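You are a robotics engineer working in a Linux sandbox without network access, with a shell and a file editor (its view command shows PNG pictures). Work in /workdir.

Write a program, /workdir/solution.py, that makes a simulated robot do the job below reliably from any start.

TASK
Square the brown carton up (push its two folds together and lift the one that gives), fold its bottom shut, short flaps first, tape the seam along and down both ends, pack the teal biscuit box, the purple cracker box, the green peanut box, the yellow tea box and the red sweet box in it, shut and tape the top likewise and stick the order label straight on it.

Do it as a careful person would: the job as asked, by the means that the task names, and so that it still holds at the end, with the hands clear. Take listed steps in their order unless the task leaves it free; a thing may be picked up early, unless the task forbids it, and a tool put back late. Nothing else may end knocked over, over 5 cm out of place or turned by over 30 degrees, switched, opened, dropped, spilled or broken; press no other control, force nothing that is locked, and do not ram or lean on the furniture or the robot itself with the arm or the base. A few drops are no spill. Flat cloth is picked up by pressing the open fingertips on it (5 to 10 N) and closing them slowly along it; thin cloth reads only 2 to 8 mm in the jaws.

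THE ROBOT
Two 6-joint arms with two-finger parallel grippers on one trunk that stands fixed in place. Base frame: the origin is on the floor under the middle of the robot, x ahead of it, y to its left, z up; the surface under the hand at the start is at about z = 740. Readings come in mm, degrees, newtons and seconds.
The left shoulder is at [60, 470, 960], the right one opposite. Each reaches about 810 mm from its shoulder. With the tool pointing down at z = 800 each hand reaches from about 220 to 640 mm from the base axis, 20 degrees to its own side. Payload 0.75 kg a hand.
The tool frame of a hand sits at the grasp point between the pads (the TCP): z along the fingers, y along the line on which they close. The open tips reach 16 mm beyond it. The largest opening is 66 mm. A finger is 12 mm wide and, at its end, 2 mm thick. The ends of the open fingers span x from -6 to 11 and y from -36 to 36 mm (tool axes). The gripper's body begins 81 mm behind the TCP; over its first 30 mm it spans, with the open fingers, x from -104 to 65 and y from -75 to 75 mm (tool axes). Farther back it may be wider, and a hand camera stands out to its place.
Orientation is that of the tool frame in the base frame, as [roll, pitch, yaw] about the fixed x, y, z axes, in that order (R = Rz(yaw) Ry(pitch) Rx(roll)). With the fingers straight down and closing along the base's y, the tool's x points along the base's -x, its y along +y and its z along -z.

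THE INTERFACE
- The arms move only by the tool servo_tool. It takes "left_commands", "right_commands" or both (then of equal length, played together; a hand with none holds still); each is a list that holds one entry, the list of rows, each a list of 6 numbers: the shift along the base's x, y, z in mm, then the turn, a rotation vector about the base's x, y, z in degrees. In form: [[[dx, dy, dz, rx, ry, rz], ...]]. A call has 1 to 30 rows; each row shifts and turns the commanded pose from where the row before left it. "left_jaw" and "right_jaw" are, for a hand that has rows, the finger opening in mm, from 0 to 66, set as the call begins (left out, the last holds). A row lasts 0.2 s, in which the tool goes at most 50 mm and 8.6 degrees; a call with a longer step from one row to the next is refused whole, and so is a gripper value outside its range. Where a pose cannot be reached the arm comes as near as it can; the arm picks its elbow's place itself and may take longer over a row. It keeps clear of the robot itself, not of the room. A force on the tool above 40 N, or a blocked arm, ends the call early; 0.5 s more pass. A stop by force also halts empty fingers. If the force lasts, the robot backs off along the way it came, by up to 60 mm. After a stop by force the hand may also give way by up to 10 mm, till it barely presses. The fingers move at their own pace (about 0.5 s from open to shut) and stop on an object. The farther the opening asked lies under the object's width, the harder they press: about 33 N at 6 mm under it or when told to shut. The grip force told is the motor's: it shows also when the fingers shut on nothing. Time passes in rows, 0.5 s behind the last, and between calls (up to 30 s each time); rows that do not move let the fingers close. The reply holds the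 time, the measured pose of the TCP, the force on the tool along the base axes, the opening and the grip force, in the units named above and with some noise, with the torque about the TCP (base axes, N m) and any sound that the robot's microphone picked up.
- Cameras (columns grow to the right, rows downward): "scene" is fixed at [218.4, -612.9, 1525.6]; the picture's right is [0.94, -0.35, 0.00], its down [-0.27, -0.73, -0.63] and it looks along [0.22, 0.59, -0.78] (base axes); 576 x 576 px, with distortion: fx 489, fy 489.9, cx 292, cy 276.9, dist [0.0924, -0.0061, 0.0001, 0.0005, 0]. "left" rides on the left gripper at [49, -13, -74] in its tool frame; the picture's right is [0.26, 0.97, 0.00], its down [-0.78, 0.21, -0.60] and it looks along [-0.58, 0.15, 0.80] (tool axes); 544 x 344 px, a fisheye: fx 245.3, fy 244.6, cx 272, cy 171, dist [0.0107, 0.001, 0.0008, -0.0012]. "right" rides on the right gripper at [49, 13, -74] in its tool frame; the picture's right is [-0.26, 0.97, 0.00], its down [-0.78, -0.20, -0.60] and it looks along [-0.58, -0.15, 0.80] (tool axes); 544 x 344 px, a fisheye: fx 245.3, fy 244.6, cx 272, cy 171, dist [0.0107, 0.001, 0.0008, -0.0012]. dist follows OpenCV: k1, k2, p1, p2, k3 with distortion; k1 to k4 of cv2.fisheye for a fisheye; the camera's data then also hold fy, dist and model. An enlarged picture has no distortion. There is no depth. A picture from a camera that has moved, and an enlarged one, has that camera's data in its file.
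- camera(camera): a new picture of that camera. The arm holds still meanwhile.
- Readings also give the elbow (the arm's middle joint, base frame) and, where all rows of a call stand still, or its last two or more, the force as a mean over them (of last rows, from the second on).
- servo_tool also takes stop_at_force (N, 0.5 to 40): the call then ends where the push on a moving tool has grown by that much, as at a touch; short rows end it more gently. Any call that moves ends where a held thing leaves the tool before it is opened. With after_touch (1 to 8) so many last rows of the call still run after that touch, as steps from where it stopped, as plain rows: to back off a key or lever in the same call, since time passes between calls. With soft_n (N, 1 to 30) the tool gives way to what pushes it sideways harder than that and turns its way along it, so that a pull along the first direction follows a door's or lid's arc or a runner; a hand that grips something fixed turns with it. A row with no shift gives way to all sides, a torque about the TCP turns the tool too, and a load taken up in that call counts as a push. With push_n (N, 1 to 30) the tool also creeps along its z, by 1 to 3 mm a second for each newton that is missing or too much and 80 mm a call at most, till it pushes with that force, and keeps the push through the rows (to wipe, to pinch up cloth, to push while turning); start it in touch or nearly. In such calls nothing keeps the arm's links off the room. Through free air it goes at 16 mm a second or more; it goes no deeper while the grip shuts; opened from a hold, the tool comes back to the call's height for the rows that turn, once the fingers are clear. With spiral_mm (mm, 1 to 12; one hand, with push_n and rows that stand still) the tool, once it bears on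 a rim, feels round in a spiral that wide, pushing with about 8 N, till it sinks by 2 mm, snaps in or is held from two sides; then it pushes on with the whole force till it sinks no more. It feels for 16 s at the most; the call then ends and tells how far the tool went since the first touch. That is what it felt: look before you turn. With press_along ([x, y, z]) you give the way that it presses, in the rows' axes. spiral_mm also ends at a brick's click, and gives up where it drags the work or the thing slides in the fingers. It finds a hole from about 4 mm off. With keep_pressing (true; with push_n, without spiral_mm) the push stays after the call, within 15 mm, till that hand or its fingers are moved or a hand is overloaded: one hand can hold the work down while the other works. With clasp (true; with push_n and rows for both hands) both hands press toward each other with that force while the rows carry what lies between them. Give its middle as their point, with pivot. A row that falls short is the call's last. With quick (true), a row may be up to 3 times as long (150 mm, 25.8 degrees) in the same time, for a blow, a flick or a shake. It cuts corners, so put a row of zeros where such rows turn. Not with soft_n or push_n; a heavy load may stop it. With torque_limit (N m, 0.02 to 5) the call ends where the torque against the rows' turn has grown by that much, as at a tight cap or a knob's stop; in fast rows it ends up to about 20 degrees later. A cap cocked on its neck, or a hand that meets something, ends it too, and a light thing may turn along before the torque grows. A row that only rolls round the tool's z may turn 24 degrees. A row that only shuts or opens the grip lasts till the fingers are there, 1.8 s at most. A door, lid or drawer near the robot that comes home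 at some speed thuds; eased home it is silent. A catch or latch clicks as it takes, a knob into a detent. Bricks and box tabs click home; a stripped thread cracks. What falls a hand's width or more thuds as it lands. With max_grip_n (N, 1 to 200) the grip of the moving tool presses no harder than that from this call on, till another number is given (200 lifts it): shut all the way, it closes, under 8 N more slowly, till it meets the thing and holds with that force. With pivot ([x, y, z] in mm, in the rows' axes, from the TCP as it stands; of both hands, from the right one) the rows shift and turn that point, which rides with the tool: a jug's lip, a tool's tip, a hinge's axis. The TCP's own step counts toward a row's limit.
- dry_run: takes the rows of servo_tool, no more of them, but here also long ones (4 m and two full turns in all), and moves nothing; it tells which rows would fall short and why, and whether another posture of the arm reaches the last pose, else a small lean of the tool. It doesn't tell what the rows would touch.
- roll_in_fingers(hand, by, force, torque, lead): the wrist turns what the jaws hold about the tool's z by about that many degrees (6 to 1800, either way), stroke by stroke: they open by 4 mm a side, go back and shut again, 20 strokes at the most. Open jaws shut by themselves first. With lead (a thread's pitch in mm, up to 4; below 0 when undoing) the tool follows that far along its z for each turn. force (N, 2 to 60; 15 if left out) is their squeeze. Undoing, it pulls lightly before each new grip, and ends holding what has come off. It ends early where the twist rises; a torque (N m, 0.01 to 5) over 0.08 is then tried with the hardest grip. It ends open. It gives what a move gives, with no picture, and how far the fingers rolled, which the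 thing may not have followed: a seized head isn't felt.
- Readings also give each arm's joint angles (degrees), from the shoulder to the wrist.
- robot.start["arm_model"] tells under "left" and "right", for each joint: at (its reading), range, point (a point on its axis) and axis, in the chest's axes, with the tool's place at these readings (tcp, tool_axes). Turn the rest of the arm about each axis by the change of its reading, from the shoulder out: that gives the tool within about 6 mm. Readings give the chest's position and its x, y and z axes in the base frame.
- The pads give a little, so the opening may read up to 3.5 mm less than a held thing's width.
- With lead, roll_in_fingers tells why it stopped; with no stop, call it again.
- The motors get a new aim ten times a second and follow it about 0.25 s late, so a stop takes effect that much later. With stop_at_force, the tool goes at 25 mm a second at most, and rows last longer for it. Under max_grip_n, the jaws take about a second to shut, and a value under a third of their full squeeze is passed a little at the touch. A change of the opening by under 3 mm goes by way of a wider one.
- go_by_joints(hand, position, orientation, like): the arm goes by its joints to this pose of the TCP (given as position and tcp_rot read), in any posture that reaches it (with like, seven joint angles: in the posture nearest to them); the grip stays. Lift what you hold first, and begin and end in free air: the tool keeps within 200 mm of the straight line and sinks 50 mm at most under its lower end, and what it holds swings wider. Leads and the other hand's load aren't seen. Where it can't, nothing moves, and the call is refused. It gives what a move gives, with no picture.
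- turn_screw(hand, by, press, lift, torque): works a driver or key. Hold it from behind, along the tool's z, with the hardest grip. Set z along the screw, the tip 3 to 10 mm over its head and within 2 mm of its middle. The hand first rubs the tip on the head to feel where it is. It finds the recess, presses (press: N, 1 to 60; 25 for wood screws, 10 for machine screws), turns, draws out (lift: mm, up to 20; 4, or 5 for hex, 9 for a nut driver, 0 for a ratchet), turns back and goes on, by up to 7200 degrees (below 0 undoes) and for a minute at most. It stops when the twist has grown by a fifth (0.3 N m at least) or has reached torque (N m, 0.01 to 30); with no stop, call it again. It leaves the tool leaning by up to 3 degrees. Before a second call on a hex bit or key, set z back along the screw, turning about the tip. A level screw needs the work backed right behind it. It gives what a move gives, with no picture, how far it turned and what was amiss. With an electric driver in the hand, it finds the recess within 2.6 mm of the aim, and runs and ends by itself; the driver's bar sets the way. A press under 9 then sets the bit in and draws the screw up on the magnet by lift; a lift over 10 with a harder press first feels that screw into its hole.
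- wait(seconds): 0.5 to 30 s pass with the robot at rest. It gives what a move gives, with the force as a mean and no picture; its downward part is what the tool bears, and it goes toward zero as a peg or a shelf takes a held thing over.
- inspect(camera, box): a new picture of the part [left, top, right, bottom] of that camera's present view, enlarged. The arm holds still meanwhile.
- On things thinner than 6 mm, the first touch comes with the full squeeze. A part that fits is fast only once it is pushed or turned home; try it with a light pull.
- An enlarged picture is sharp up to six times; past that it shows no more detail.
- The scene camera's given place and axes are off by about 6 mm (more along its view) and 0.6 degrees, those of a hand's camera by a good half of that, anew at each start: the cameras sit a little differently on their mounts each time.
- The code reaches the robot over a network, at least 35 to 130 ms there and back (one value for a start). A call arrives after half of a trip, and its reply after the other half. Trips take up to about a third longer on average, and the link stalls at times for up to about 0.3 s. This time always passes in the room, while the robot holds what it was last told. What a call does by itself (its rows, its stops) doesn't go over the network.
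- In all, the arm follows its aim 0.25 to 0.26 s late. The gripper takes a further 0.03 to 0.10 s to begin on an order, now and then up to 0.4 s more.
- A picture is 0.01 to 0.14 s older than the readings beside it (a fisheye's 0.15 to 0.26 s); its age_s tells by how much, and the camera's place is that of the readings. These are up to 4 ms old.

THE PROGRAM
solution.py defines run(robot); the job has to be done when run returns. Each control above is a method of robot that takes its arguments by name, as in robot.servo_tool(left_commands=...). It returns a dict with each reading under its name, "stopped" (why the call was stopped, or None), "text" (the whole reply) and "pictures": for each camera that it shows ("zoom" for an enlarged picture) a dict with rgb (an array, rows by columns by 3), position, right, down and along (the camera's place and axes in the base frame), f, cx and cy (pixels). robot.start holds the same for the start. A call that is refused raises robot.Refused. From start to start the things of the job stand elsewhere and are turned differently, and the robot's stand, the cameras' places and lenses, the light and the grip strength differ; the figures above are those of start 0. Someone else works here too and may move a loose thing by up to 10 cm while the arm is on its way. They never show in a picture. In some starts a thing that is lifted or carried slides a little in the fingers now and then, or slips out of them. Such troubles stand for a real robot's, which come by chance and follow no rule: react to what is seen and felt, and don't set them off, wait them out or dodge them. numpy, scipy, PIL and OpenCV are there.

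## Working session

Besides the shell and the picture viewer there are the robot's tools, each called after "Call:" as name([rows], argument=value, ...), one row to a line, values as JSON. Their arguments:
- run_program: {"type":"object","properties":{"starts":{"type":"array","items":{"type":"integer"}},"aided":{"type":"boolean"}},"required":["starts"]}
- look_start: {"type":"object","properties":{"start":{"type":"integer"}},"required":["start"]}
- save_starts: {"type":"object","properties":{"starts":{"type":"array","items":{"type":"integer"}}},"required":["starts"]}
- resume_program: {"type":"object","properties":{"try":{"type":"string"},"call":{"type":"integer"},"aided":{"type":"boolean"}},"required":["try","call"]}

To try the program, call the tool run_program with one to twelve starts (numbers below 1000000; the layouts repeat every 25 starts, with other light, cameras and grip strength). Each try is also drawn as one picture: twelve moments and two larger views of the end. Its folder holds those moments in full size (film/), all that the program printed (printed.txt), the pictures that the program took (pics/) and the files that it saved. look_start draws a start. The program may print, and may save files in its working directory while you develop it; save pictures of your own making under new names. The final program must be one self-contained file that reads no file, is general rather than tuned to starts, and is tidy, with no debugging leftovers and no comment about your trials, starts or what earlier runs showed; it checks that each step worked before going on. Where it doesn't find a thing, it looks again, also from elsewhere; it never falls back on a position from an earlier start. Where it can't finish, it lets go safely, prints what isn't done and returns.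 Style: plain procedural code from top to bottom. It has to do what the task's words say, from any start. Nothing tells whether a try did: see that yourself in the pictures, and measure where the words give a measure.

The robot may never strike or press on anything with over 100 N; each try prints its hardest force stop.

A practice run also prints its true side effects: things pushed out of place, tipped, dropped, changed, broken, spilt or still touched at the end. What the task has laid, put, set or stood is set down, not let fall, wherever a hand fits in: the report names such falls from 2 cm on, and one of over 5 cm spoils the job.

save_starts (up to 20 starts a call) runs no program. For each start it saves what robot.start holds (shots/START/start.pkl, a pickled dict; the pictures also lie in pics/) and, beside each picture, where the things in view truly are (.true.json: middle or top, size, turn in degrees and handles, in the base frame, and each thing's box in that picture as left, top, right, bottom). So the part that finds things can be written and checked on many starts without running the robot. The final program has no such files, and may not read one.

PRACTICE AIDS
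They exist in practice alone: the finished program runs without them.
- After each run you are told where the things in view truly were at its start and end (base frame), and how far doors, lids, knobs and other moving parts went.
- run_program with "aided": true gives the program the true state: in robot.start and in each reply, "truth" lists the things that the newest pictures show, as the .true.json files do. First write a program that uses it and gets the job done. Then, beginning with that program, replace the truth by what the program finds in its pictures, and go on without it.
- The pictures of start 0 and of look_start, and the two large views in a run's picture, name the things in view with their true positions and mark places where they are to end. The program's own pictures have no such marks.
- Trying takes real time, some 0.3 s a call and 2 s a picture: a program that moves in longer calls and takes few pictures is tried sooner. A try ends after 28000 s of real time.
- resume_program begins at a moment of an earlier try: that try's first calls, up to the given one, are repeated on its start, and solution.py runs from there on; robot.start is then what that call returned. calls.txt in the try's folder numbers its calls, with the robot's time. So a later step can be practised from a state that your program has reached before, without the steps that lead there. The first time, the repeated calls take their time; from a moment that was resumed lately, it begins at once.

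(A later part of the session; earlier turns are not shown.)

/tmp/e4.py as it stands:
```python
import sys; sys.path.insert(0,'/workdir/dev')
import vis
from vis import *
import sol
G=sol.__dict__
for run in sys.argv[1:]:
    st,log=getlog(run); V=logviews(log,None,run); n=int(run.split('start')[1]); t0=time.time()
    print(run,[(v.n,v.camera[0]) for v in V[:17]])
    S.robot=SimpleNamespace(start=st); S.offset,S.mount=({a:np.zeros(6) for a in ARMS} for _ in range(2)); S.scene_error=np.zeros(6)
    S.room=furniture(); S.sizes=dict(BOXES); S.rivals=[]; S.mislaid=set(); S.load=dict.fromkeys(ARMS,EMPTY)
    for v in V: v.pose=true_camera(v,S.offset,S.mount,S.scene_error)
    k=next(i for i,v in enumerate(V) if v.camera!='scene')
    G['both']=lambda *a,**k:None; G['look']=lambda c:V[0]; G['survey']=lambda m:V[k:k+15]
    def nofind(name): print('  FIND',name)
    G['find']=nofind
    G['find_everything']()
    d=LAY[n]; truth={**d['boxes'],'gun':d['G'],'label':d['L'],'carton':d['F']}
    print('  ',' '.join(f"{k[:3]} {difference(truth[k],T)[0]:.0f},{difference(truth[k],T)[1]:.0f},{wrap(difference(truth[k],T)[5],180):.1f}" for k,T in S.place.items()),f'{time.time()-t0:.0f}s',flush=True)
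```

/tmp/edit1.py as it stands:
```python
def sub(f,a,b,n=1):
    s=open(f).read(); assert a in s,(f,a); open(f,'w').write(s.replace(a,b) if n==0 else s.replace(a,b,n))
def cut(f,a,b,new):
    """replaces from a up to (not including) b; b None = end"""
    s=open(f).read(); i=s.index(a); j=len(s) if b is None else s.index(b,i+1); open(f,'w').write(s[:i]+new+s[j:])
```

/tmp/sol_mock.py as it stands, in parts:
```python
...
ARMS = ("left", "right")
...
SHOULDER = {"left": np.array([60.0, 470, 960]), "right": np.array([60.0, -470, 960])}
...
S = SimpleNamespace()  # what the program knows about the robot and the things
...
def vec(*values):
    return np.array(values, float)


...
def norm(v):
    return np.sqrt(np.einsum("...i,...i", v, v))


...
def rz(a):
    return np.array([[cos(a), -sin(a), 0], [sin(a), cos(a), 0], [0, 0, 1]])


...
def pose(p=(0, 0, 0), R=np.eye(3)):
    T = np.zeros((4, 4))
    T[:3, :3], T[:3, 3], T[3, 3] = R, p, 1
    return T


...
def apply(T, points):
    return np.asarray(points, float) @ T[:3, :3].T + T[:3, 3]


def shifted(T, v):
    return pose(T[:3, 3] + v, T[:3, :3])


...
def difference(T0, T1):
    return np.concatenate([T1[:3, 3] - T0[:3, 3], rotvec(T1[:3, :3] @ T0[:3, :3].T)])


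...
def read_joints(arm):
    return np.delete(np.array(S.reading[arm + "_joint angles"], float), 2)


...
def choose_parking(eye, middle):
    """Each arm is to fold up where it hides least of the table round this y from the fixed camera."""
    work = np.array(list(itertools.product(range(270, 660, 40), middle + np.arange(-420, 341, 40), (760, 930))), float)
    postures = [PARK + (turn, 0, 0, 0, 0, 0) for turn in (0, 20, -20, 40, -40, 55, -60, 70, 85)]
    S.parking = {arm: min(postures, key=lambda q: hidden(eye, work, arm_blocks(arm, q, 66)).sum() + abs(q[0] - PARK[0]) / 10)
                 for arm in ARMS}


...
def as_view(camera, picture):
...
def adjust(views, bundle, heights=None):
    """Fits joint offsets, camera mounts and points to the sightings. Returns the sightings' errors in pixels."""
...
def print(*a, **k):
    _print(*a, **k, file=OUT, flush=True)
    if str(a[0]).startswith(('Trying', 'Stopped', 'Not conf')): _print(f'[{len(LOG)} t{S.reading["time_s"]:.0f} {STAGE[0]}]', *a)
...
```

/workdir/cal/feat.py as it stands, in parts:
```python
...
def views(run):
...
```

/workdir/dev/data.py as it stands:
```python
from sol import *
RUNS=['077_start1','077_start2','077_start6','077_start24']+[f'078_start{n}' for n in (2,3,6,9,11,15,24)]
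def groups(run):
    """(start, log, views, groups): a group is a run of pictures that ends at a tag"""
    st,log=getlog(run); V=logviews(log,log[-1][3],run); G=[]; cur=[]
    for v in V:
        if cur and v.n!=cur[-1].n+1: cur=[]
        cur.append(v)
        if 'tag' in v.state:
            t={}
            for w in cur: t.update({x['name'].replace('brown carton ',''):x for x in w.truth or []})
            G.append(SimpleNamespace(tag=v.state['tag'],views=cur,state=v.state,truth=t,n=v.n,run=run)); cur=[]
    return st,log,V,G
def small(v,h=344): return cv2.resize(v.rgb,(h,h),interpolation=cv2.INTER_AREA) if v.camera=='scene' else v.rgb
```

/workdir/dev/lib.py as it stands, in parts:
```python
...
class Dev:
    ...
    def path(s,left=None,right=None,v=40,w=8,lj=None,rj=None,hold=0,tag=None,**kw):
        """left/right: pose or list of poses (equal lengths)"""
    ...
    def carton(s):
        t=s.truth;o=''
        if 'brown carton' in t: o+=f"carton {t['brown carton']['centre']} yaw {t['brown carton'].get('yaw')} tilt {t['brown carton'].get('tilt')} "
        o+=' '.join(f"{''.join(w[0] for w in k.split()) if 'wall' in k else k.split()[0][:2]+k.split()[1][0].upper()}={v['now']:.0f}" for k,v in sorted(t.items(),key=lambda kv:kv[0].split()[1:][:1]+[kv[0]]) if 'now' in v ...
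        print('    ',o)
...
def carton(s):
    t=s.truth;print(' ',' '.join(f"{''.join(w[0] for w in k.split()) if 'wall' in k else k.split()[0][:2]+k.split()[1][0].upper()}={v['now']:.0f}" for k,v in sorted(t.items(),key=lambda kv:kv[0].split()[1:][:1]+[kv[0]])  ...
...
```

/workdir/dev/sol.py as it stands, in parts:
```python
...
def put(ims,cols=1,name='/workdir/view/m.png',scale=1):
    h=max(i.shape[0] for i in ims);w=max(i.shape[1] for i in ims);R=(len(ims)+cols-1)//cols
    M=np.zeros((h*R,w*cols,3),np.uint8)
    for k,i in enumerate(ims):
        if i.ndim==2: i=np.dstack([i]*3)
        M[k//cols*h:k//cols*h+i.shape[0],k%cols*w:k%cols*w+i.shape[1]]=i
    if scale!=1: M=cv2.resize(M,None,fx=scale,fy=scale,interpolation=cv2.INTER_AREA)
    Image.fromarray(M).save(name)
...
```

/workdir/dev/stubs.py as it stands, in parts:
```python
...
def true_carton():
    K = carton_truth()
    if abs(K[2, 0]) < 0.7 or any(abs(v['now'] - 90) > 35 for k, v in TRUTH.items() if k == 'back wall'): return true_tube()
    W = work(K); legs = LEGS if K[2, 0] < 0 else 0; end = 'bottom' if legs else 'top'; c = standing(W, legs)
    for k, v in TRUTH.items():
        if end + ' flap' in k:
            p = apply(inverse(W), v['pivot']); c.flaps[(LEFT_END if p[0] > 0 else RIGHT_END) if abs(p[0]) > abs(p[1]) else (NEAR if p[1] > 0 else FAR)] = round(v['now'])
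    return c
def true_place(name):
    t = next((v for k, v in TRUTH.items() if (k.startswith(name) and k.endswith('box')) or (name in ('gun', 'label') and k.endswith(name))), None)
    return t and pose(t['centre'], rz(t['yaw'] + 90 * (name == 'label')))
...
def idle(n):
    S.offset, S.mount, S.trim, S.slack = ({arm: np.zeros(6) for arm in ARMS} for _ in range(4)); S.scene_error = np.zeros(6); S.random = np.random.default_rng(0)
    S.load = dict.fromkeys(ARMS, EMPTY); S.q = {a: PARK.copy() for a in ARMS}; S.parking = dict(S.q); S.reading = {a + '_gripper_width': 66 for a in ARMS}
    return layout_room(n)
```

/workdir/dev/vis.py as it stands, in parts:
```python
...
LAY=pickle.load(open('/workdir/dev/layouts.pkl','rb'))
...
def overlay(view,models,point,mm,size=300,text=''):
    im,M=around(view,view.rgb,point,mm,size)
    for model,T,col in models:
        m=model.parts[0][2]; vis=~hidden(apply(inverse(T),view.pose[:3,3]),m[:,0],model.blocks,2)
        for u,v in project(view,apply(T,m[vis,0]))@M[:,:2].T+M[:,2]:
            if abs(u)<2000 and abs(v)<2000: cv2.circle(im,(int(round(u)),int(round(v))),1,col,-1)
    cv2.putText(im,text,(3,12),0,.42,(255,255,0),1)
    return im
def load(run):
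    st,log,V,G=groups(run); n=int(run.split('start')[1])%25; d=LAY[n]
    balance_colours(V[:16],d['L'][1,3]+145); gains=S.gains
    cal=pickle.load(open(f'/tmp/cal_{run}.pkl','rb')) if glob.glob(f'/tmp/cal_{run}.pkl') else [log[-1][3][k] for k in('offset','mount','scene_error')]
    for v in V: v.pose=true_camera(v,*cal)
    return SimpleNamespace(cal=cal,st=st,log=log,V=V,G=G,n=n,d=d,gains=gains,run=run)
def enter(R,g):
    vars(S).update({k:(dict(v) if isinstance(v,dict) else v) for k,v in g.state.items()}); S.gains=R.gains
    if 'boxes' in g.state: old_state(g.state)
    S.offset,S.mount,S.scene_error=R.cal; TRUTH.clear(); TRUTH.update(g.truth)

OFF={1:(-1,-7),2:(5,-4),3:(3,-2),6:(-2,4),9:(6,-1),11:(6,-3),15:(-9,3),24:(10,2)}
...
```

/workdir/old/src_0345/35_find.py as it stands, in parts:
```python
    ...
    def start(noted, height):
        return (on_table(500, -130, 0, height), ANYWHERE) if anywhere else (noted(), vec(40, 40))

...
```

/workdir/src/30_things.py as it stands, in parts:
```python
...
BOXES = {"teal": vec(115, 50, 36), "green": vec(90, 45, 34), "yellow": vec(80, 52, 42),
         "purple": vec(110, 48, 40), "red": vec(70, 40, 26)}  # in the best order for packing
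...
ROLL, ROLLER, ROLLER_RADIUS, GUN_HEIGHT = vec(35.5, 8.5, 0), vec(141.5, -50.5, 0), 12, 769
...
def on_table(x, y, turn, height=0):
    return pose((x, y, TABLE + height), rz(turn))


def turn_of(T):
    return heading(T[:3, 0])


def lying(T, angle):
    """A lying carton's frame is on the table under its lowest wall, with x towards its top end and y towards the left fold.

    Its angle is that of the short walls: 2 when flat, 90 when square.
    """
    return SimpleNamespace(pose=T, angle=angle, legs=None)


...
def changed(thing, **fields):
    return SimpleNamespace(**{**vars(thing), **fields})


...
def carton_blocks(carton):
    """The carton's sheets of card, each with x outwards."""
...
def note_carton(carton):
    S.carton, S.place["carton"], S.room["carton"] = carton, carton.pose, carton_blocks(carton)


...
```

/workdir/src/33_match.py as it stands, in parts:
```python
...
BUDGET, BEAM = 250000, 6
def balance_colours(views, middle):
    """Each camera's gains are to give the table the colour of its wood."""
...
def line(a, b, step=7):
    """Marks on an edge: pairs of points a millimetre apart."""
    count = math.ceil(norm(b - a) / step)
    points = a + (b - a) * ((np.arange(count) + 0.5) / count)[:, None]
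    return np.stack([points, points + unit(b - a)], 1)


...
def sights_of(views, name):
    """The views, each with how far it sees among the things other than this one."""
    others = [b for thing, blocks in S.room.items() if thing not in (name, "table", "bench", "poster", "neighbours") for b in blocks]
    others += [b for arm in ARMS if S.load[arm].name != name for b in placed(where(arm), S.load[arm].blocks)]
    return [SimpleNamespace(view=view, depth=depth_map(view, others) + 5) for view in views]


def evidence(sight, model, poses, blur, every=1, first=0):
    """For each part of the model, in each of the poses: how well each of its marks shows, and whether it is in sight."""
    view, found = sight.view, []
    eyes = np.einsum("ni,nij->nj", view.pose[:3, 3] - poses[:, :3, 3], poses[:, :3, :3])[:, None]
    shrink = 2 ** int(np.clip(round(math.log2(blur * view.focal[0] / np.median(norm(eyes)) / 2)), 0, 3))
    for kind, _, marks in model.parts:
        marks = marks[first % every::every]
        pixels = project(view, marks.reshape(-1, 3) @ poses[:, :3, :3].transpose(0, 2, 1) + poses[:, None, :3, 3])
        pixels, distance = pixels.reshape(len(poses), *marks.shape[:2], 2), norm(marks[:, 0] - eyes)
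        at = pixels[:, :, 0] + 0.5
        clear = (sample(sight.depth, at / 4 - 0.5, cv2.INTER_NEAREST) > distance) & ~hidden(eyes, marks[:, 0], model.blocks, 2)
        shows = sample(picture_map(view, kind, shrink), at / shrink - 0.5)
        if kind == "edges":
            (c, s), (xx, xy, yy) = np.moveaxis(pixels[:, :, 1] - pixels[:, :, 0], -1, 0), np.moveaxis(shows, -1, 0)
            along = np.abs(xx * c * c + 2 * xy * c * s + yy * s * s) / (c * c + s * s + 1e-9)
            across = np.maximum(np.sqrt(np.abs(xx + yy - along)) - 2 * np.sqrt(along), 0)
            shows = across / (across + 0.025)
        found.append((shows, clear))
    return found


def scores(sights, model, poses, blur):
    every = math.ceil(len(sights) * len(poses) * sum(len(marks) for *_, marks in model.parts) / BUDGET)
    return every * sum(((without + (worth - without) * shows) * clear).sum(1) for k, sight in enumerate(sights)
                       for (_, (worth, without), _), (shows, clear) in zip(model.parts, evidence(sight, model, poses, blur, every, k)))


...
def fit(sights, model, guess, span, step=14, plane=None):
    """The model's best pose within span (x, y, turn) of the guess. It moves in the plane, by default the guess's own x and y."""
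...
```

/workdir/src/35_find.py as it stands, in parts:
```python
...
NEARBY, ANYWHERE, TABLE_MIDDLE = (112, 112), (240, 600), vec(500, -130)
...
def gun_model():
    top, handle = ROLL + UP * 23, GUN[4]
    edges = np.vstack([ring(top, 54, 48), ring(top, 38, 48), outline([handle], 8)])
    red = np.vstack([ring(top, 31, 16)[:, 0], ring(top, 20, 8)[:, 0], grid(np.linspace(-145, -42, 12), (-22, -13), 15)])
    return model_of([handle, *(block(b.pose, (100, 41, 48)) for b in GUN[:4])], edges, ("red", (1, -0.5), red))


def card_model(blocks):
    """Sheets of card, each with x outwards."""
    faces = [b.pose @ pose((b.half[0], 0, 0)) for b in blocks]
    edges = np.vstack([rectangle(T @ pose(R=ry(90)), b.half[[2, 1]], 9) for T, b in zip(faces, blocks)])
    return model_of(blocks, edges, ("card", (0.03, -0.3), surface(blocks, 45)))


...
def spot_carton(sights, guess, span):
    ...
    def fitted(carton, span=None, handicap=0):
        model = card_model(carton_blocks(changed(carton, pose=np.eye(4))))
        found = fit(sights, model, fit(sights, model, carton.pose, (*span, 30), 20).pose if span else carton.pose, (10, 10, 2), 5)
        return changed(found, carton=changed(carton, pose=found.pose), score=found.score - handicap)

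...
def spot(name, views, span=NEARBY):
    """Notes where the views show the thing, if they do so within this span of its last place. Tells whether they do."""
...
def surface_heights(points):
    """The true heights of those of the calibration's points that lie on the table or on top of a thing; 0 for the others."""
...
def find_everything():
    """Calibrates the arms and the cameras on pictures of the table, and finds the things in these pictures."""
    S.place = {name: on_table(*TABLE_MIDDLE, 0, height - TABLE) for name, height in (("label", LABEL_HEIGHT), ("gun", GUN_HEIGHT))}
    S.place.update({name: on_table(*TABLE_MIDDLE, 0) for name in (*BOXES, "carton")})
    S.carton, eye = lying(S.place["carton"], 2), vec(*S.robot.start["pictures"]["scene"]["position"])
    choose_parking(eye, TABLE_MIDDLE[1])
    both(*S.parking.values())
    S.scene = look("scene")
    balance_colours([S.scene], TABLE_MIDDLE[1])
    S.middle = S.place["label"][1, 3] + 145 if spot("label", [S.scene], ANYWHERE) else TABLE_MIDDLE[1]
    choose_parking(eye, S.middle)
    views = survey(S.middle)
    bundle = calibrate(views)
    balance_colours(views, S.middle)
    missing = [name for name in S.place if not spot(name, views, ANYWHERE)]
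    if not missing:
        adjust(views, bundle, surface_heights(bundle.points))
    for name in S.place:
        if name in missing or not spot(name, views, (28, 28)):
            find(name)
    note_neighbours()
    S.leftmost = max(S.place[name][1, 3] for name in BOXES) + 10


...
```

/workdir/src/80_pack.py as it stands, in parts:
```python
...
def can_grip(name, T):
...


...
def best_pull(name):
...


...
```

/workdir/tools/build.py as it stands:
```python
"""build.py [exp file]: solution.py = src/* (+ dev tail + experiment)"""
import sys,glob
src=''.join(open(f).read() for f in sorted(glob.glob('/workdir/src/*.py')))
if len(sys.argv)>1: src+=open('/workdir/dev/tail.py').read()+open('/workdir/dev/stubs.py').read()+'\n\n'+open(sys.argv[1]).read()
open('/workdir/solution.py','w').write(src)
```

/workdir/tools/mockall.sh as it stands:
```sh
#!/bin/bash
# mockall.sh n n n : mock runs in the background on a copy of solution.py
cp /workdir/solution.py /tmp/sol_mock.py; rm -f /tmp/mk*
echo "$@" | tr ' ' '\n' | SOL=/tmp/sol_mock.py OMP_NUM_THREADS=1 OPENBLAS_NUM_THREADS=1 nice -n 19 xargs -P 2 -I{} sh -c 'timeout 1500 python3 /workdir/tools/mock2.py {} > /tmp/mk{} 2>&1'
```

View /workdir/view/m.png

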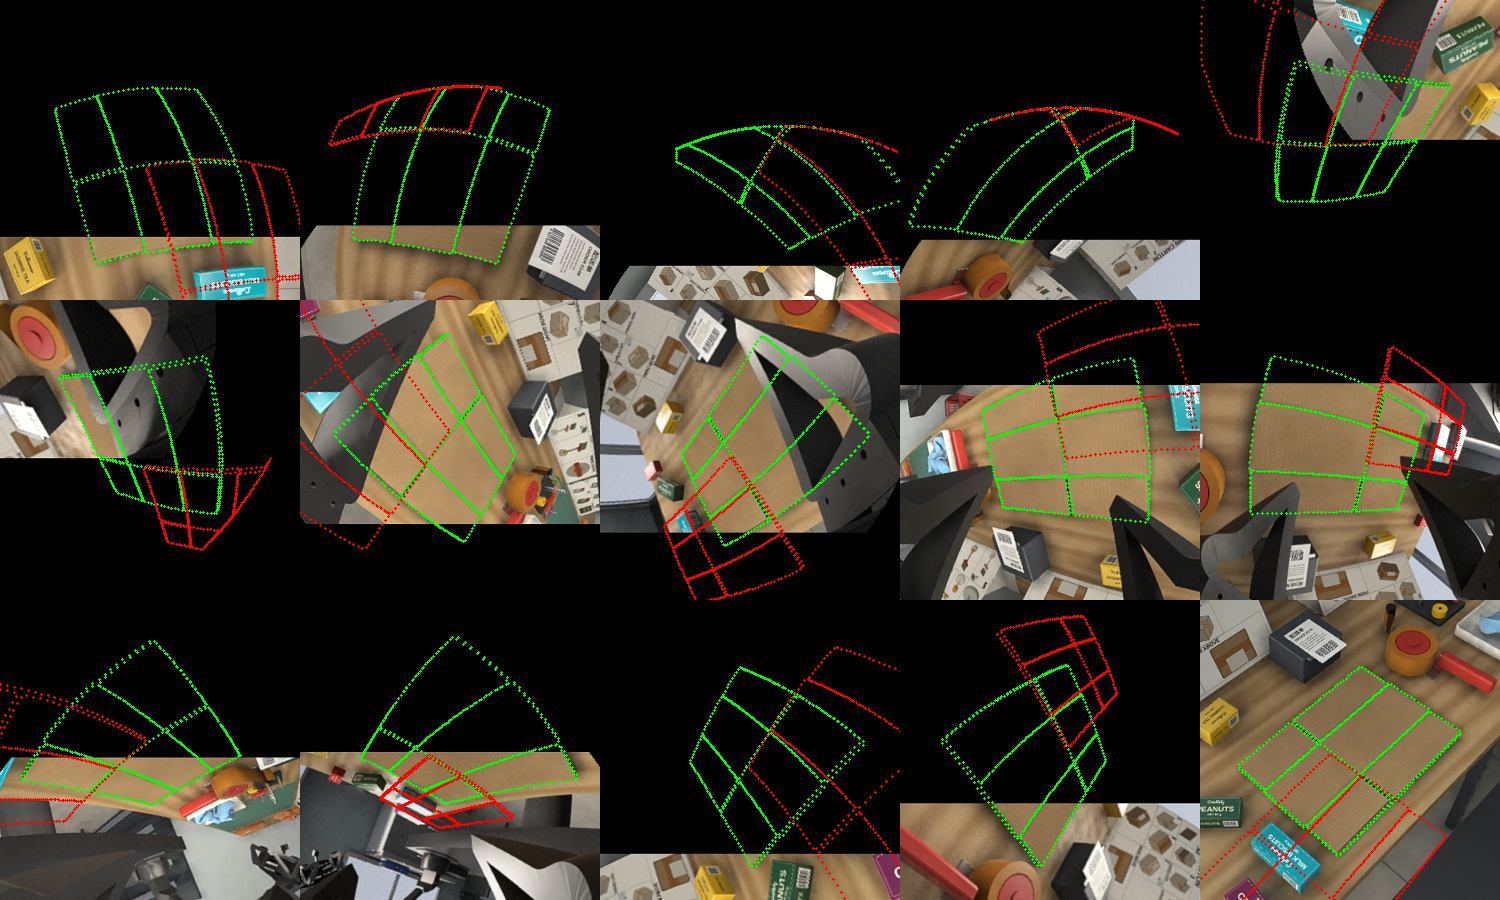

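```bash
cd /workdir; ls shots | tr '\n' ' '; cat /tmp/o4 | cut -c1-150 | grep -v ^078 | tail -6; cat > /tmp/e6.py <<'EOF'
import sys; sys.path.insert(0,'/workdir/dev')
from vis import *
import sol
G=sol.__dict__
print([(n,round(d['F'][0,3]),round(d['F'][1,3]-d['L'][1,3]-145),round(turn_of(d['F']))) for n,d in (LAY.items() if isinstance(LAY,dict) else enumerate(LAY))])
for run in sys.argv[1:]:
    R=load(run); V=R.V[1:16]; rd=S.reading; idle(R.n); S.reading=rd; S.gains=R.gains; S.offset,S.mount,S.scene_error=R.cal
    T=shifted(R.d['F'],(*OFF[R.n],0)); del S.room['carton']
    sights=sights_of(V,'carton'); model=card_model(carton_blocks(lying(np.eye(4),2))); o=run
    for use,budget,step in ((sights[-1:],250000,20),(sights[-1:],1000000,20),(sights[-1:],2000000,14),(sights[6:10]+sights[-1:],2000000,20)):
        t0=time.process_time(); G['BUDGET']=budget
        b=fit(use,model,on_table(*TABLE_MIDDLE,0),(*ANYWHERE,30),step); o+=f' | {norm(difference(T,b.pose)):.0f} {b.score:.0f} {time.process_time()-t0:.1f}s'
    print(o,flush=True)
EOF
cd dev; timeout 500 python3 /tmp/e6.py 077_start1 078_start{2,3,6,9,11,15,24}
```

```text
0 1 10 11 12 13 14 15 16 17 18 19 2 20 21 22 23 24 3 4 5 6 7 8 9    lab 5,-1,0.4 gun 6,-4,-0.7 tea 2,-2,-0.5 gre 3,-4,-2.5 yel 3,-2,0.2 pur 1,-3,-0.3 red 3,-2,-0.8 car 49,111,23.0 38s
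   lab -1,2,0.7 gun -2,-0,-1.5 tea -2,4,0.3 gre -3,5,0.5 yel -2,4,0.0 pur -5,4,0.2 red -3,4,-0.1 car -6,3,1.1 26s
  FIND carton
   lab 3,-4,0.2 gun 3,-0,1.7 tea 6,1,-0.2 gre 6,-2,-0.3 yel 8,-2,-0.5 pur 6,-0,-1.0 red 5,-4,-0.7 car 102,-179,-7.0 26s
  FIND carton
   lab 5,-1,0.3 gun 4,-1,-0.6 tea 8,-3,2.6 gre 7,-4,-1.3 yel 6,-4,-1.7 pur 6,-3,0.5 red 6,-2,-1.5 car 153,28,-17.0 27s
[(0, 395, 37, -6), (1, 419, 16, -5), (2, 434, 50, 0), (3, 451, -78, -23), (4, 434, 50, 0), (5, 395, 2, -10), (6, 425, 54, -20), (7, 412, 65, 4), (8, 347, 59, 10), (9, 398, 30, 7), (10, 435, 2, -6), (11, 347, 22, 17), (12, 362, 46, -1), (13, 418, 21, 1), (14, 407, 17, -16), (15, 402, 16, -18), (16, 372, -18, 2), (17, 436, -63, 3), (18, 395, 48, 5), (19, 478, -102, -3), (20, 407, 54, 17), (21, 434, 50, 0), (22, 379, 55, 4), (23, 434, 50, 0), (24, 363, -58, 20)]
077_start1 | 244 1 1.2s | 244 1 1.9s | 4 26 3.6s | 255 -1 5.8s
078_start2 | 3 97 1.2s | 3 97 2.2s | 3 96 3.7s | 2 256 6.7s
078_start3 | 403 0 1.2s | 403 0 2.1s | 1 66 3.4s | 460 12 5.1s
078_start6 | 3 69 1.1s | 3 69 1.9s | 3 69 3.9s | 5 201 6.1s
078_start9 | 3 49 1.2s | 3 49 2.1s | 3 48 3.8s | 348 17 6.4s
078_start11 | 4 68 1.1s | 4 68 2.1s | 4 67 3.9s | 2 159 6.1s
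078_start15 | 3 63 1.0s | 3 63 2.0s | 3 62 3.5s | 3 128 5.4s
078_start24 | 2 77 1.0s | 2 77 1.9s | 2 77 3.5s | 479 4 6.4s
```

```bash
cd /workdir; cat > /tmp/p1.py <<'EOF'
exec(open('/tmp/edit1.py').read())
sub('src/33_match.py','''        marks = marks[first % every::every]''','''        marks = marks[97 * first % min(every, len(marks))::every]''')
sub('src/33_match.py','''    every = math.ceil(len(sights) * len(poses) * sum(len(marks) for *_, marks in model.parts) / BUDGET)
''','''    """The more poses there are, the fewer of the marks are used."""
    every = math.ceil(len(sights) * min(len(poses) * sum(len(marks) for *_, marks in model.parts) / BUDGET, 25))
''')
sub('src/35_find.py','''fit(sights, model, carton.pose, (*span, 30), 20).pose''','''fit(sights, model, carton.pose, (*span, 30)).pose''')
sub('src/35_find.py','''    missing = [name for name in S.place if not spot(name, views, ANYWHERE)]''','''    missing = [name for name in S.place if not spot(name, [S.scene] if name == "carton" else views, ANYWHERE)]''')
EOF
python3 /tmp/p1.py; cat > /tmp/e7.py <<'EOF'
import sys; sys.path.insert(0,'/workdir/dev')
from vis import *
rng=np.random.default_rng(1)
for run in sys.argv[1:]:
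    R=load(run); o=run; t0=time.process_time(); n=0
    for i,g in enumerate(R.G):
        enter(R,g)
        if g.tag in('tube','carton') and i%3==0:
            try: c=true_carton()
            except Exception: continue
            c0=S.carton; a=rng.uniform(0,360)
            note_carton(changed(c0,pose=c0.pose@pose(rz(a)[:,0]*95,rz(rng.normal(0,8))))); r=spot('carton',g.views); e=difference(shifted(c.pose,(*OFF[R.n],0)),S.carton.pose); n+=1
            o+=f" {norm(e[:2]):.0f}{'' if r else '!'}" + (f'[{g.n}]' if norm(e[:2])>10 else '')
    print(o,f'{(time.process_time()-t0)/n:.1f}s',flush=True)
EOF
cd dev; pkill -f e4.py; (timeout 550 python3 /tmp/e4.py 077_start1 078_start{2,3,6,9,11,15,24} > /tmp/o4 2>&1 &) ; timeout 500 python3 /tmp/e7.py 077_start1 078_start{2,3,6,9,11,15,24}; sleep 45; grep -v "^07" /tmp/o4
```

```text
077_start1 2 5 10[126] 3 3 4 1.2s
078_start2 4 3 1 2 2 1 3 1.2s
078_start3 0 0 0 2 2 1.1s
078_start6 2 1 2 2 4 1.5s
078_start9 89[70] 4 1.1s
078_start11 8 3 0.8s
078_start15 3 2 3 2 2 1 1.4s
078_start24 4 4 2 2 2 1 4 2 3 3 1 1 3 1.4s
  FIND carton
   lab -7,-9,0.1 gun -0,-12,-0.4 tea -0,-6,-0.3 gre -1,-7,0.2 yel -4,-9,-1.8 pur 1,-4,-1.1 red -0,-8,-3.2 car -122,-210,4.8 36s
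   lab 4,-4,0.0 gun 20,-1,3.5 tea 4,-2,1.2 gre 6,-2,-1.4 yel 5,-5,-1.7 pur 4,-2,-0.8 red 5,-4,1.4 car 2,-3,0.4 38s
   lab 4,-2,0.4 gun 5,-3,-1.1 tea 3,-2,-0.5 gre 4,-4,-0.5 yel 4,-3,0.2 pur 2,-2,-0.3 red 3,-2,-2.0 car 0,-3,0.5 26s
```

```bash
cd /workdir; cat > /tmp/v1.py <<'EOF'
import sys; sys.path.insert(0,'/workdir/dev')
from vis import *
R=load('078_start2'); g=[g for g in R.G if g.tag=='gun'][0]; enter(R,g); print(true_place('gun')[:3,3],R.d['G'][:3,3])
V=R.V[1:16]; s=sights_of(V,'gun'); f=fit(s,gun_model(),R.d['G'],(28,28,40)); print(difference(R.d['G'],f.pose),f.score,f.parts)
f=fit(s,gun_model(),R.d['G'],(10,10,4),5); print(difference(R.d['G'],f.pose),f.score,f.parts)
ims=[overlay(v,[(gun_model(),f.pose,(0,255,0))],apply(f.pose,ROLL),400,300) for v in V[7:15]]
R=load('077_start1'); V=R.V[1:16]; model=card_model(carton_blocks(lying(np.eye(4),2))); T=R.d['F']
ims+=[overlay(v,[],apply(T,(0,-75,0)),600,300) for v in (V[14],V[8],V[9],R.G[7].views[-1])]
put(ims,4)
EOF
cd dev; timeout 200 python3 /tmp/v1.py;  grep -v "^07" /tmp/o4
```

```text
[ 473. -316.  769.] [ 456.2 -318.3  769. ]
[20.1 -0.7  0.   0.   0.   3.5] 949.4010570632673 [array([0.7, 6.9]), array([1. , 7.9])]
[14.4  0.2  0.   0.   0.   3.4] 646.1673145050457 [array([0.5, 6.9]), array([0.9, 7.9])]
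  FIND carton
   lab -7,-9,0.1 gun -0,-12,-0.4 tea -0,-6,-0.3 gre -1,-7,0.2 yel -4,-9,-1.8 pur 1,-4,-1.1 red -0,-8,-3.2 car -122,-210,4.8 36s
   lab 4,-4,0.0 gun 20,-1,3.5 tea 4,-2,1.2 gre 6,-2,-1.4 yel 5,-5,-1.7 pur 4,-2,-0.8 red 5,-4,1.4 car 2,-3,0.4 38s
   lab 4,-2,0.4 gun 5,-3,-1.1 tea 3,-2,-0.5 gre 4,-4,-0.5 yel 4,-3,0.2 pur 2,-2,-0.3 red 3,-2,-2.0 car 0,-3,0.5 26s
```

View /workdir/view/m.png

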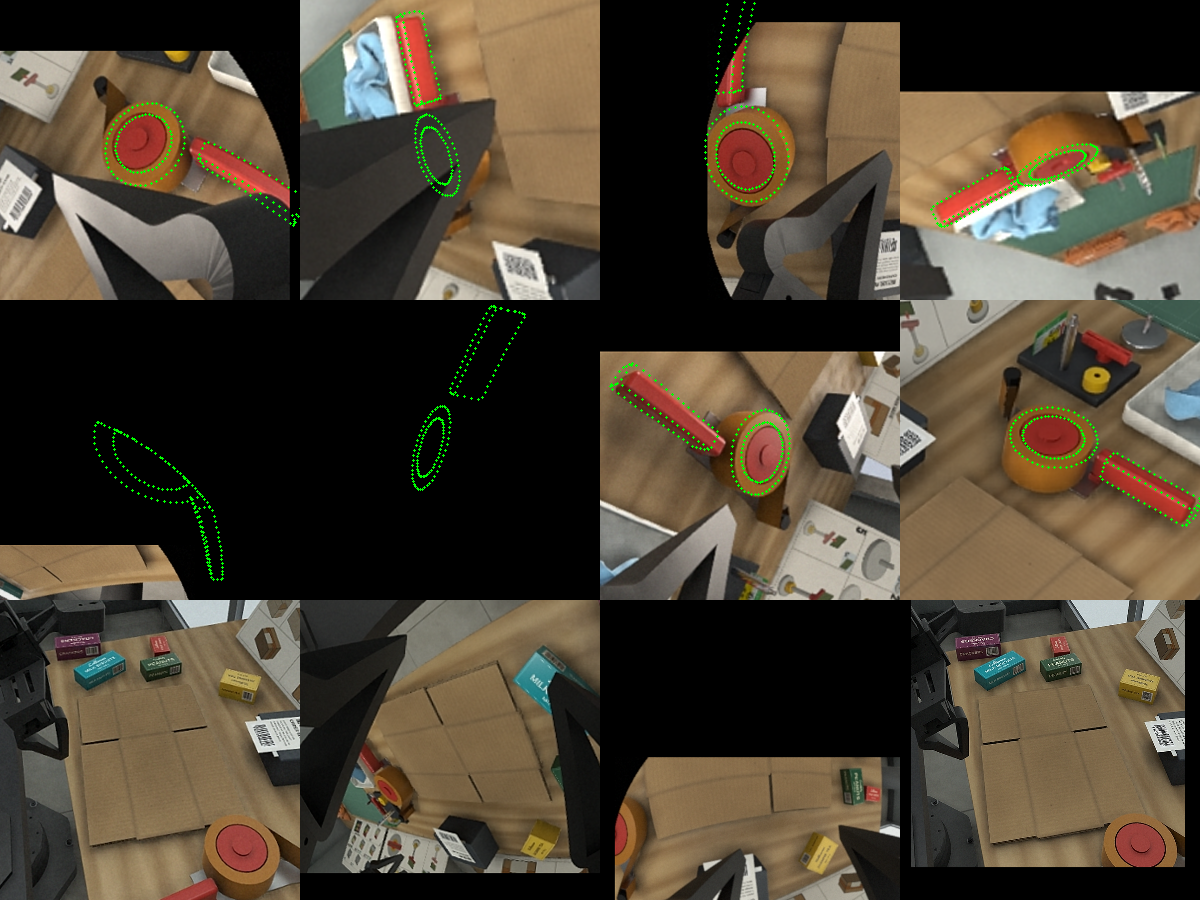

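```bash
cd /workdir; pkill -f e4.py; cat > /tmp/p1.py <<'EOF'
exec(open('/tmp/edit1.py').read())
cut('src/35_find.py','''    S.place.update({name: on_table(*TABLE_MIDDLE, 0) for name in (*BOXES, "carton")})''','''    choose_parking(eye, TABLE_MIDDLE[1])''','''    S.place.update({name: on_table(*TABLE_MIDDLE, 0) for name in BOXES})
    eye = vec(*S.robot.start["pictures"]["scene"]["position"])
''')
cut('src/35_find.py','''    missing = [name for name in S.place''','''    for name in S.place:''','''    missing = [name for name in S.place if not spot(name, views, ANYWHERE)]
    S.carton = lying(on_table(420, S.middle, 0), 2)
    S.place["carton"] = S.carton.pose
    if not spot("carton", [S.scene]):
        missing.append("carton")
    if not missing:
        adjust(views, bundle, surface_heights(bundle.points))
''')
EOF
python3 /tmp/p1.py; sed -n '/^def find_everything/,/^def colour_area/p' src/35_find.py; cat > /tmp/e8.py <<'EOF'
import sys; sys.path.insert(0,'/workdir/dev')
from vis import *
import sol
G=sol.__dict__
for n in map(int,sys.argv[1:]):
    st=pickle.load(open(f'/workdir/shots/{n}/start.pkl','rb')); d=idle(n); S.reading=st
    for a in ARMS: S.q[a]=read_joints(a)
    v=as_view('scene',st['pictures']['scene']); balance_colours([v],S.middle); F=[]; _fit=fit
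    def rec(*a,**k):
        r=_fit(*a,**k); F.append(r); return r
    G['fit']=rec
    note_carton(lying(on_table(420,S.middle,0),2)); r=spot('carton',[v]); print(n,r,difference(d['F'],S.carton.pose)[[0,1,5]],round(F[-1].score),*F[-1].parts,flush=True)
EOF
cd dev; (timeout 300 python3 /tmp/e4.py 077_start1 078_start{9,11,15,24} > /tmp/o4 2>&1 &) ; timeout 300 python3 /tmp/e8.py $(seq 0 24); sleep 60; grep -v "^07" /tmp/o4
```

```text
def find_everything():
    """Calibrates the arms and the cameras on pictures of the table, and finds the things in these pictures."""
    S.place = {name: on_table(*TABLE_MIDDLE, 0, height - TABLE) for name, height in (("label", LABEL_HEIGHT), ("gun", GUN_HEIGHT))}
    S.place.update({name: on_table(*TABLE_MIDDLE, 0) for name in BOXES})
    eye = vec(*S.robot.start["pictures"]["scene"]["position"])
    choose_parking(eye, TABLE_MIDDLE[1])
    both(*S.parking.values())
    S.scene = look("scene")
    balance_colours([S.scene], TABLE_MIDDLE[1])
    S.middle = S.place["label"][1, 3] + 145 if spot("label", [S.scene], ANYWHERE) else TABLE_MIDDLE[1]
    choose_parking(eye, S.middle)
    views = survey(S.middle)
    bundle = calibrate(views)
    balance_colours(views, S.middle)
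    missing = [name for name in S.place if not spot(name, views, ANYWHERE)]
    S.carton = lying(on_table(420, S.middle, 0), 2)
    S.place["carton"] = S.carton.pose
    if not spot("carton", [S.scene]):
        missing.append("carton")
    if not missing:
        adjust(views, bundle, surface_heights(bundle.points))
    for name in S.place:
        if name in missing or not spot(name, views, (28, 28)):
            find(name)
    note_neighbours()
    S.leftmost = max(S.place[name][1, 3] for name in BOXES) + 10


def colour_area(view, kind, T, half):
0 True [-4.3 -3.   0.4] 73 [0.4 0.5] [1.  0.3]
1 True [-6.6  7.6 -0.2] 42 [0.4 0.5] [1.  0.3]
2 True [-14.   -8.9   0. ] 99 [0.5 0.6] [1.  0.4]
3 True [ -8.7 -14.9  -0.1] 56 [0.4 0.5] [1.  0.3]
4 True [11.4  9.5  0.5] 48 [0.4 0.3] [1.  0.2]
5 True [ 6.5  5.5 -1.1] 74 [0.4 0.5] [1.  0.3]
6 True [1.1 2.8 0.9] 75 [0.4 0.5] [1.  0.3]
7 True [17.   6.5 -1.1] 73 [0.4 0.6] [1.  0.4]
8 True [-9.7  5.9 -0.4] 72 [0.4 0.6] [0.9 0.4]
9 True [-2.3 -2.1  0.3] 68 [0.4 0.6] [1.  0.4]
10 True [-6.5 15.1  1.2] 47 [0.4 0.5] [1.  0.3]
11 True [-2.4 12.6 -1.5] 64 [0.4 0.6] [0.9 0.4]
12 True [ 4.1  0.4 -0.4] 63 [0.4 0.5] [1.  0.3]
13 True [17.1 -1.1  0.4] 77 [0.4 0.5] [1.  0.3]
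14 True [ 4.6 -6.9 -0.8] 75 [0.4 0.5] [1.  0.3]
15 True [-2.5 -3.3  0.5] 64 [0.4 0.5] [1.  0.3]
16 True [-2.5 -6.4  0.8] 31 [0.4 0.4] [1.  0.2]
17 True [  1.4 -12.7  -0.5] 102 [0.5 0.6] [1.  0.4]
18 True [-6.4 -0.3 -0.5] 44 [0.3 0.6] [1.  0.4]
19 True [ 2.3 -1.9  0.3] 85 [0.4 0.6] [1.  0.4]
20 True [-8.1  4.2  0. ] 28 [0.3 0.4] [1.  0.2]
21 True [-18.4   6.9  -1. ] 49 [0.4 0.5] [1.  0.3]
22 True [-4.9 -9.1 -1.1] 79 [0.5 0.5] [0.9 0.3]
23 True [-5.2 -8.9  0.2] 76 [0.4 0.5] [1.  0.3]
24 True [ 7.7  5.3 -0.2] 86 [0.4 0.6] [1.  0.4]
   lab -7,-9,0.1 gun -0,-12,-0.4 tea -0,-6,-0.3 gre -1,-7,0.2 yel -4,-9,-1.8 pur 1,-4,-1.1 red -0,-8,-3.2 car -6,-6,-0.2 39s
   lab 4,-4,-0.5 gun 4,-0,2.0 tea 6,1,-0.2 gre 6,-2,-0.3 yel 8,-2,-0.5 pur 6,-0,-1.0 red 5,-4,-1.9 car 5,-1,-0.7 24s
   lab 5,-2,-0.5 gun 4,-0,-0.3 tea 7,-1,2.6 gre 8,-3,-1.8 yel 6,-4,-0.7 pur 6,-2,0.5 red 5,-1,-1.5 car 7,0,-0.8 23s
```

```bash
cd /workdir; pkill -f e4.py; python3 tools/build.py exp/full.py; time tools/mockall.sh 24 7; tail -n 12 /tmp/mk24 /tmp/mk7 | cut -c1-200; grep -E "^==" /tmp/mm7 | cut -c1-70 | tr '\n' ';'
```

```text
==> /tmp/mk24 <==
!! call 46 right margin 42 q5 23 jump 23 [  48.3   20.6   67.5    4.    69.7 -100.4] [ 407.3  -60.5 1045.4]
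end 847.2 cpu 62 in smooth_label
mock ok, time 848 calls 360

==> /tmp/mk7 <==
end 855.2 cpu 48 in smooth_label
mock ok, time 856 calls 362
== square_up [] call 4 t 5 cpu 1;== best_place [] call 29 t 61 cpu 2;== stand_up [] call 29 t 61 cpu 6;== fold_short_flap [0] call 39 t 91 cpu 7;== fold_short_flap [1] call 48 t 123 cpu 7;== fold_long_flap [2] call 57 t 151 cpu 7;== fold_long_flap [3] call 65 t 170 cpu 8;== hold_flaps [] call 71 t 182 cpu 8;== fetch_gun [] call 76 t 193 cpu 8;== tape_seam [] call 83 t 210 cpu 8;== put_gun_back [] call 105 t 275 cpu 9;== best_place [] call 114 t 300 cpu 9;== turn_over [] call 114 t 300 cpu 32;== pack_box [] call 131 t 344 cpu 33;== pick_box ['left', 'green'] call 131 t 344 cpu 33;== pack_box [] call 143 t 369 cpu 34;== pick_box ['left', 'purple'] call 143 t 369 cpu 34;== pack_box [] call 157 t 397 cpu 34;== pick_box ['left', 'teal'] call 157 t 397 cpu 34;== put_box ['left', 'teal'] call 163 t 409 cpu 35;== pick_box ['left', 'teal'] call 168 t 418 cpu 35;== pack_box [] call 182 t 450 cpu 35;== pick_box ['left', 'yellow'] call 182 t 450 cpu 36;== put_box ['left', 'yellow'] call 188 t 462 cpu 36;== pick_box ['left', 'yellow'] call 195 t 469 cpu 36;== pack_box [] call 209 t 491 cpu 36;== pick_box ['left', 'red'] call 209 t 491 cpu 36;== best_place [] call 222 t 520 cpu 37;== slide_carton [] call 222 t 520 cpu 41;== fold_short_flap [0] call 237 t 550 cpu 41;== fold_short_flap [1] call 246 t 582 cpu 42;== fold_long_flap [2] call 255 t 610 cpu 42;== fold_long_flap [3] call 263 t 628 cpu 42;== hold_flaps [] call 269 t 640 cpu 42;== fetch_gun [] call 274 t 651 cpu 42;== tape_seam [] call 281 t 668 cpu 42;== put_gun_back [] call 305 t 733 cpu 43;== best_place [] call 316 t 757 cpu 43;== slide_carton [] call 316 t 757 cpu 46;== peel_label [] call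 327 t 789 cpu 47;== lay_label [] call 335 t 804 cpu 47;== smooth_label [] call 348 t 832 cpu 47;
real	1m2.949s
user	1m49.890s
sys	0m0.452s
```

```bash
cd /workdir; timeout 570 tools/mockall.sh 14 8 20 15 18 0 6 11 23 3 4 1 9; for n in 14 8 20 15 18 0 6 11 23 3 4 1 9; do echo "-- $n: $(grep -v '^!!' /tmp/mk$n | cut -c1-150 | tail -4 | tr '\n' '|')"; done
```

```text
-- 14: [241 t564 slide_carton] Trying again: the right arm finds no clear way.|end 878.6 cpu 44 in smooth_label|mock ok, time 880 calls 375|
-- 8: [301 t764 best_place] Trying again: there is no good place for the carton.|[301 t764 best_place] Stopped: there is no good place for the carton. Not done: labelling it.|end 764.0 cpu 104 in recover|mock ok, time 770 calls 301|
-- 20: [329 t780 best_place] Trying again: there is no good place for the carton.|[329 t780 best_place] Stopped: there is no good place for the carton. Not done: labelling it.|end 779.8 cpu 102 in recover|mock ok, time 786 calls 329|
-- 15: end 963.8 cpu 55 in smooth_label|mock ok, time 965 calls 399|
-- 18: end 938.4 cpu 49 in smooth_label|mock ok, time 940 calls 389|
-- 0: 
-- 6: 
-- 11: 
-- 23: 
-- 3: 
-- 4: 
-- 1: 
-- 9: grep: /tmp/mk11: No such file or directory
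grep: /tmp/mk23: No such file or directory
grep: /tmp/mk3: No such file or directory
grep: /tmp/mk4: No such file or directory
grep: /tmp/mk1: No such file or directory
grep: /tmp/mk9: No such file or directory
```

```bash
ps aux | grep mock2 | grep -v grep | grep -v timeout| cut -c1-90; for n in 0 6; do grep -E "^==" /tmp/mm$n | cut -c4-70 | tail -22 | tr '\n' ';'; echo; done; grep -B6 -A6 "Trying" /tmp/mm14 | cut -c1-200
```

```text
pull_nearer ['red'] call 246 t 564 cpu 91;best_place [] call 246 t 564 cpu 92;slide_carton [] call 246 t 564 cpu 148;pull_nearer ['yellow'] call 258 t 593 cpu 149;pull_nearer ['red'] call 258 t 593 cpu 149;best_place [] call 258 t 593 cpu 149;slide_carton [] call 258 t 593 cpu 207;pull_nearer ['yellow'] call 269 t 619 cpu 207;pull_nearer ['red'] call 269 t 619 cpu 208;best_place [] call 269 t 619 cpu 208;slide_carton [] call 269 t 619 cpu 265;pull_nearer ['yellow'] call 284 t 650 cpu 266;pull_nearer ['red'] call 284 t 650 cpu 266;best_place [] call 284 t 650 cpu 266;slide_carton [] call 284 t 650 cpu 324;pull_nearer ['yellow'] call 291 t 679 cpu 324;pull_nearer ['red'] call 291 t 679 cpu 324;best_place [] call 291 t 679 cpu 325;slide_carton [] call 291 t 679 cpu 381;pull_nearer ['yellow'] call 306 t 711 cpu 382;pull_nearer ['red'] call 306 t 711 cpu 382;best_place [] call 306 t 711 cpu 382;
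slide_carton [] call 261 t 636 cpu 199;pull_nearer ['green'] call 268 t 664 cpu 199;best_place [] call 268 t 664 cpu 199;slide_carton [] call 268 t 664 cpu 232;recover [] call 280 t 692 cpu 233;pack_box [] call 285 t 701 cpu 233;pull_nearer ['green'] call 285 t 701 cpu 233;best_place [] call 285 t 701 cpu 233;slide_carton [] call 285 t 701 cpu 267;recover [] call 286 t 707 cpu 267;pack_box [] call 289 t 715 cpu 267;pull_nearer ['green'] call 289 t 715 cpu 267;best_place [] call 289 t 715 cpu 267;slide_carton [] call 289 t 715 cpu 301;pull_nearer ['green'] call 296 t 744 cpu 302;best_place [] call 296 t 744 cpu 302;slide_carton [] call 296 t 744 cpu 335;pull_nearer ['green'] call 311 t 777 cpu 335;best_place [] call 311 t 777 cpu 335;slide_carton [] call 311 t 777 cpu 369;pull_nearer ['green'] call 318 t 806 cpu 369;best_place [] call 318 t 806 cpu 369;
   call 222 left: table 0
== best_place [] call 229 t 540 cpu 33
   -> [395. -30.] 148
== slide_carton [] call 229 t 540 cpu 37
   call 238 left: bench 7
   call 239 left: bench 7
Trying again: the right arm finds no clear way.
== recover [] call 241 t 564 cpu 37
   call 243 right: carton 5
== fold_short_flap [0] call 246 t 573 cpu 38
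   call 249 right: carton 6
   call 254 right: carton -2
   call 255 right: carton 2
```

```bash
pkill -f mock2; pkill xargs; cd /workdir; for n in 0 6; do grep -E "^==|->" /tmp/mm$n | sed -n '/turn_over/,$p' | cut -c4-50 | head -44 | tr '\n' ';'; echo; done; cat > dev/top.py <<'EOF'
from sol import *
COL={'teal':(0,180,180),'green':(0,140,0),'yellow':(210,190,0),'purple':(160,40,140),'red':(220,0,0),'gun':(255,100,0),'label':(0,0,0),'carton':(140,90,40),'neighbours':(150,150,150)}
def top(text='',extra=()):
    im=np.full((330,560,3),255,np.uint8); px=lambda P:np.int32(np.column_stack([(520-P[:,1])/2,(780-P[:,0])/2]))
    for a in ARMS:
        for r in (540,640): cv2.circle(im,tuple(int(v) for v in px(SHOULDER[a][None])[0]),r//2,(200,200,255),1)
    cv2.line(im,(0,270),(560,270),(0,0,0)); cv2.line(im,(260,265),(260,275),(0,0,0))
    for k,bs in [*S.room.items(),*extra]:
        if k in COL:
            for b in bs: cv2.polylines(im,[cv2.convexHull(px(apply(b.pose,np.array(list(itertools.product((-1,1),repeat=3)))*b.half)))],True,COL[k],2 if k in BOXES else 1)
    cv2.putText(im,text,(3,320),0,.5,(0,0,0),1); return im
EOF
cat > /tmp/v1.py <<'EOF'
import sys; sys.path.insert(0,'/workdir/dev')
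from top import *
ims=[]
for n in (0,6,11,18,23,8,20,3,4):
    idle(n); ims.append(top(str(n)))
    print(n,[(k,can_grip(k,S.place[k]),bool(best_pull(k))) for k in BOXES if not can_grip(k,S.place[k])])
put(ims,3)
EOF
cd dev; timeout 200 python3 /tmp/v1.py
```

```text
turn_over [] call 115 t 293 cpu 82;pack_box [] call 125 t 340 cpu 83;pick_box ['right', 'teal'] call 125 t 340 cpu 8;put_box ['right', 'teal'] call 131 t 352 cpu 84;pick_box ['right', 'teal'] call 138 t 363 cpu 8;pack_box [] call 152 t 385 cpu 84;pick_box ['left', 'green'] call 152 t 385 cpu 8;put_box ['left', 'green'] call 159 t 400 cpu 84;pick_box ['right', 'green'] call 164 t 408 cpu ;pack_box [] call 179 t 441 cpu 85;pull_nearer ['yellow'] call 179 t 441 cpu 85;pull_nearer ['purple'] call 179 t 441 cpu 85;pull_nearer ['yellow'] call 186 t 457 cpu 86;pull_nearer ['purple'] call 186 t 457 cpu 86;pull_nearer ['yellow'] call 192 t 469 cpu 87;pull_nearer ['purple'] call 192 t 469 cpu 87;pull_nearer ['yellow'] call 200 t 480 cpu 88;pull_nearer ['purple'] call 200 t 480 cpu 88;pull_nearer ['yellow'] call 206 t 491 cpu 89;pull_nearer ['purple'] call 206 t 491 cpu 89;pull_nearer ['yellow'] call 212 t 503 cpu 90;pull_nearer ['purple'] call 212 t 503 cpu 90;pick_box ['right', 'purple'] call 218 t 514 cpu;put_box ['right', 'purple'] call 227 t 530 cpu ;pick_box ['right', 'purple'] call 232 t 540 cpu;pack_box [] call 246 t 564 cpu 91;pull_nearer ['yellow'] call 246 t 564 cpu 91;pull_nearer ['red'] call 246 t 564 cpu 91;best_place [] call 246 t 564 cpu 92;-> [ 415. -130.] 136;slide_carton [] call 246 t 564 cpu 148;pull_nearer ['yellow'] call 258 t 593 cpu 149;pull_nearer ['red'] call 258 t 593 cpu 149;best_place [] call 258 t 593 cpu 149;-> [ 415. -150.] 130;slide_carton [] call 258 t 593 cpu 207;pull_nearer ['yellow']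 call 269 t 619 cpu 207;pull_nearer ['red'] call 269 t 619 cpu 208;best_place [] call 269 t 619 cpu 208;-> [ 415. -150.] 148;slide_carton [] call 269 t 619 cpu 265;pull_nearer ['yellow'] call 284 t 650 cpu 266;pull_nearer ['red'] call 284 t 650 cpu 266;best_place [] call 284 t 650 cpu 266;
turn_over [] call 116 t 298 cpu 57;pack_box [] call 125 t 342 cpu 58;pick_box ['left', 'teal'] call 125 t 342 cpu 58;put_box ['left', 'teal'] call 131 t 354 cpu 59;pick_box ['right', 'teal'] call 136 t 364 cpu 5;pack_box [] call 149 t 392 cpu 59;pick_box ['left', 'yellow'] call 149 t 392 cpu ;put_box ['left', 'yellow'] call 156 t 408 cpu 5;pick_box ['right', 'yellow'] call 161 t 417 cpu;pack_box [] call 176 t 449 cpu 60;pick_box ['left', 'purple'] call 176 t 449 cpu ;put_box ['left', 'purple'] call 183 t 464 cpu 6;pick_box ['right', 'purple'] call 188 t 473 cpu;pack_box [] call 203 t 503 cpu 61;pull_nearer ['green'] call 203 t 503 cpu 61;pick_box ['left', 'red'] call 203 t 503 cpu 61;put_box ['left', 'red'] call 210 t 519 cpu 61;pull_nearer ['green'] call 215 t 525 cpu 62;pick_box ['right', 'red'] call 215 t 525 cpu 62;pack_box [] call 228 t 553 cpu 62;pull_nearer ['green'] call 228 t 553 cpu 62;best_place [] call 228 t 553 cpu 62;-> [ 415. -150.] 130;slide_carton [] call 228 t 553 cpu 96;pull_nearer ['green'] call 240 t 586 cpu 97;best_place [] call 240 t 586 cpu 97;-> [ 415. -150.] 148;slide_carton [] call 240 t 586 cpu 130;recover [] call 252 t 611 cpu 130;pack_box [] call 257 t 622 cpu 130;pull_nearer ['green'] call 257 t 622 cpu 130;best_place [] call 257 t 622 cpu 130;-> [ 415. -150.] 130;slide_carton [] call 257 t 622 cpu 164;recover [] call 258 t 627 cpu 164;pack_box [] call 261 t 636 cpu 165;pull_nearer ['green'] call 261 t 636 cpu 165;best_place [] call 261 t 636 cpu 165;-> [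 415. -150.] 130;slide_carton [] call 261 t 636 cpu 199;pull_nearer ['green'] call 268 t 664 cpu 199;best_place [] call 268 t 664 cpu 199;-> [ 415. -150.] 148;slide_carton [] call 268 t 664 cpu 232;
0 [('red', False, True)]
6 [('green', False, False)]
11 [('yellow', False, True)]
18 [('green', False, True), ('red', False, True)]
23 []
8 [('green', False, True), ('red', False, True)]
20 [('red', False, True)]
3 [('green', False, True), ('red', False, True)]
4 []
```

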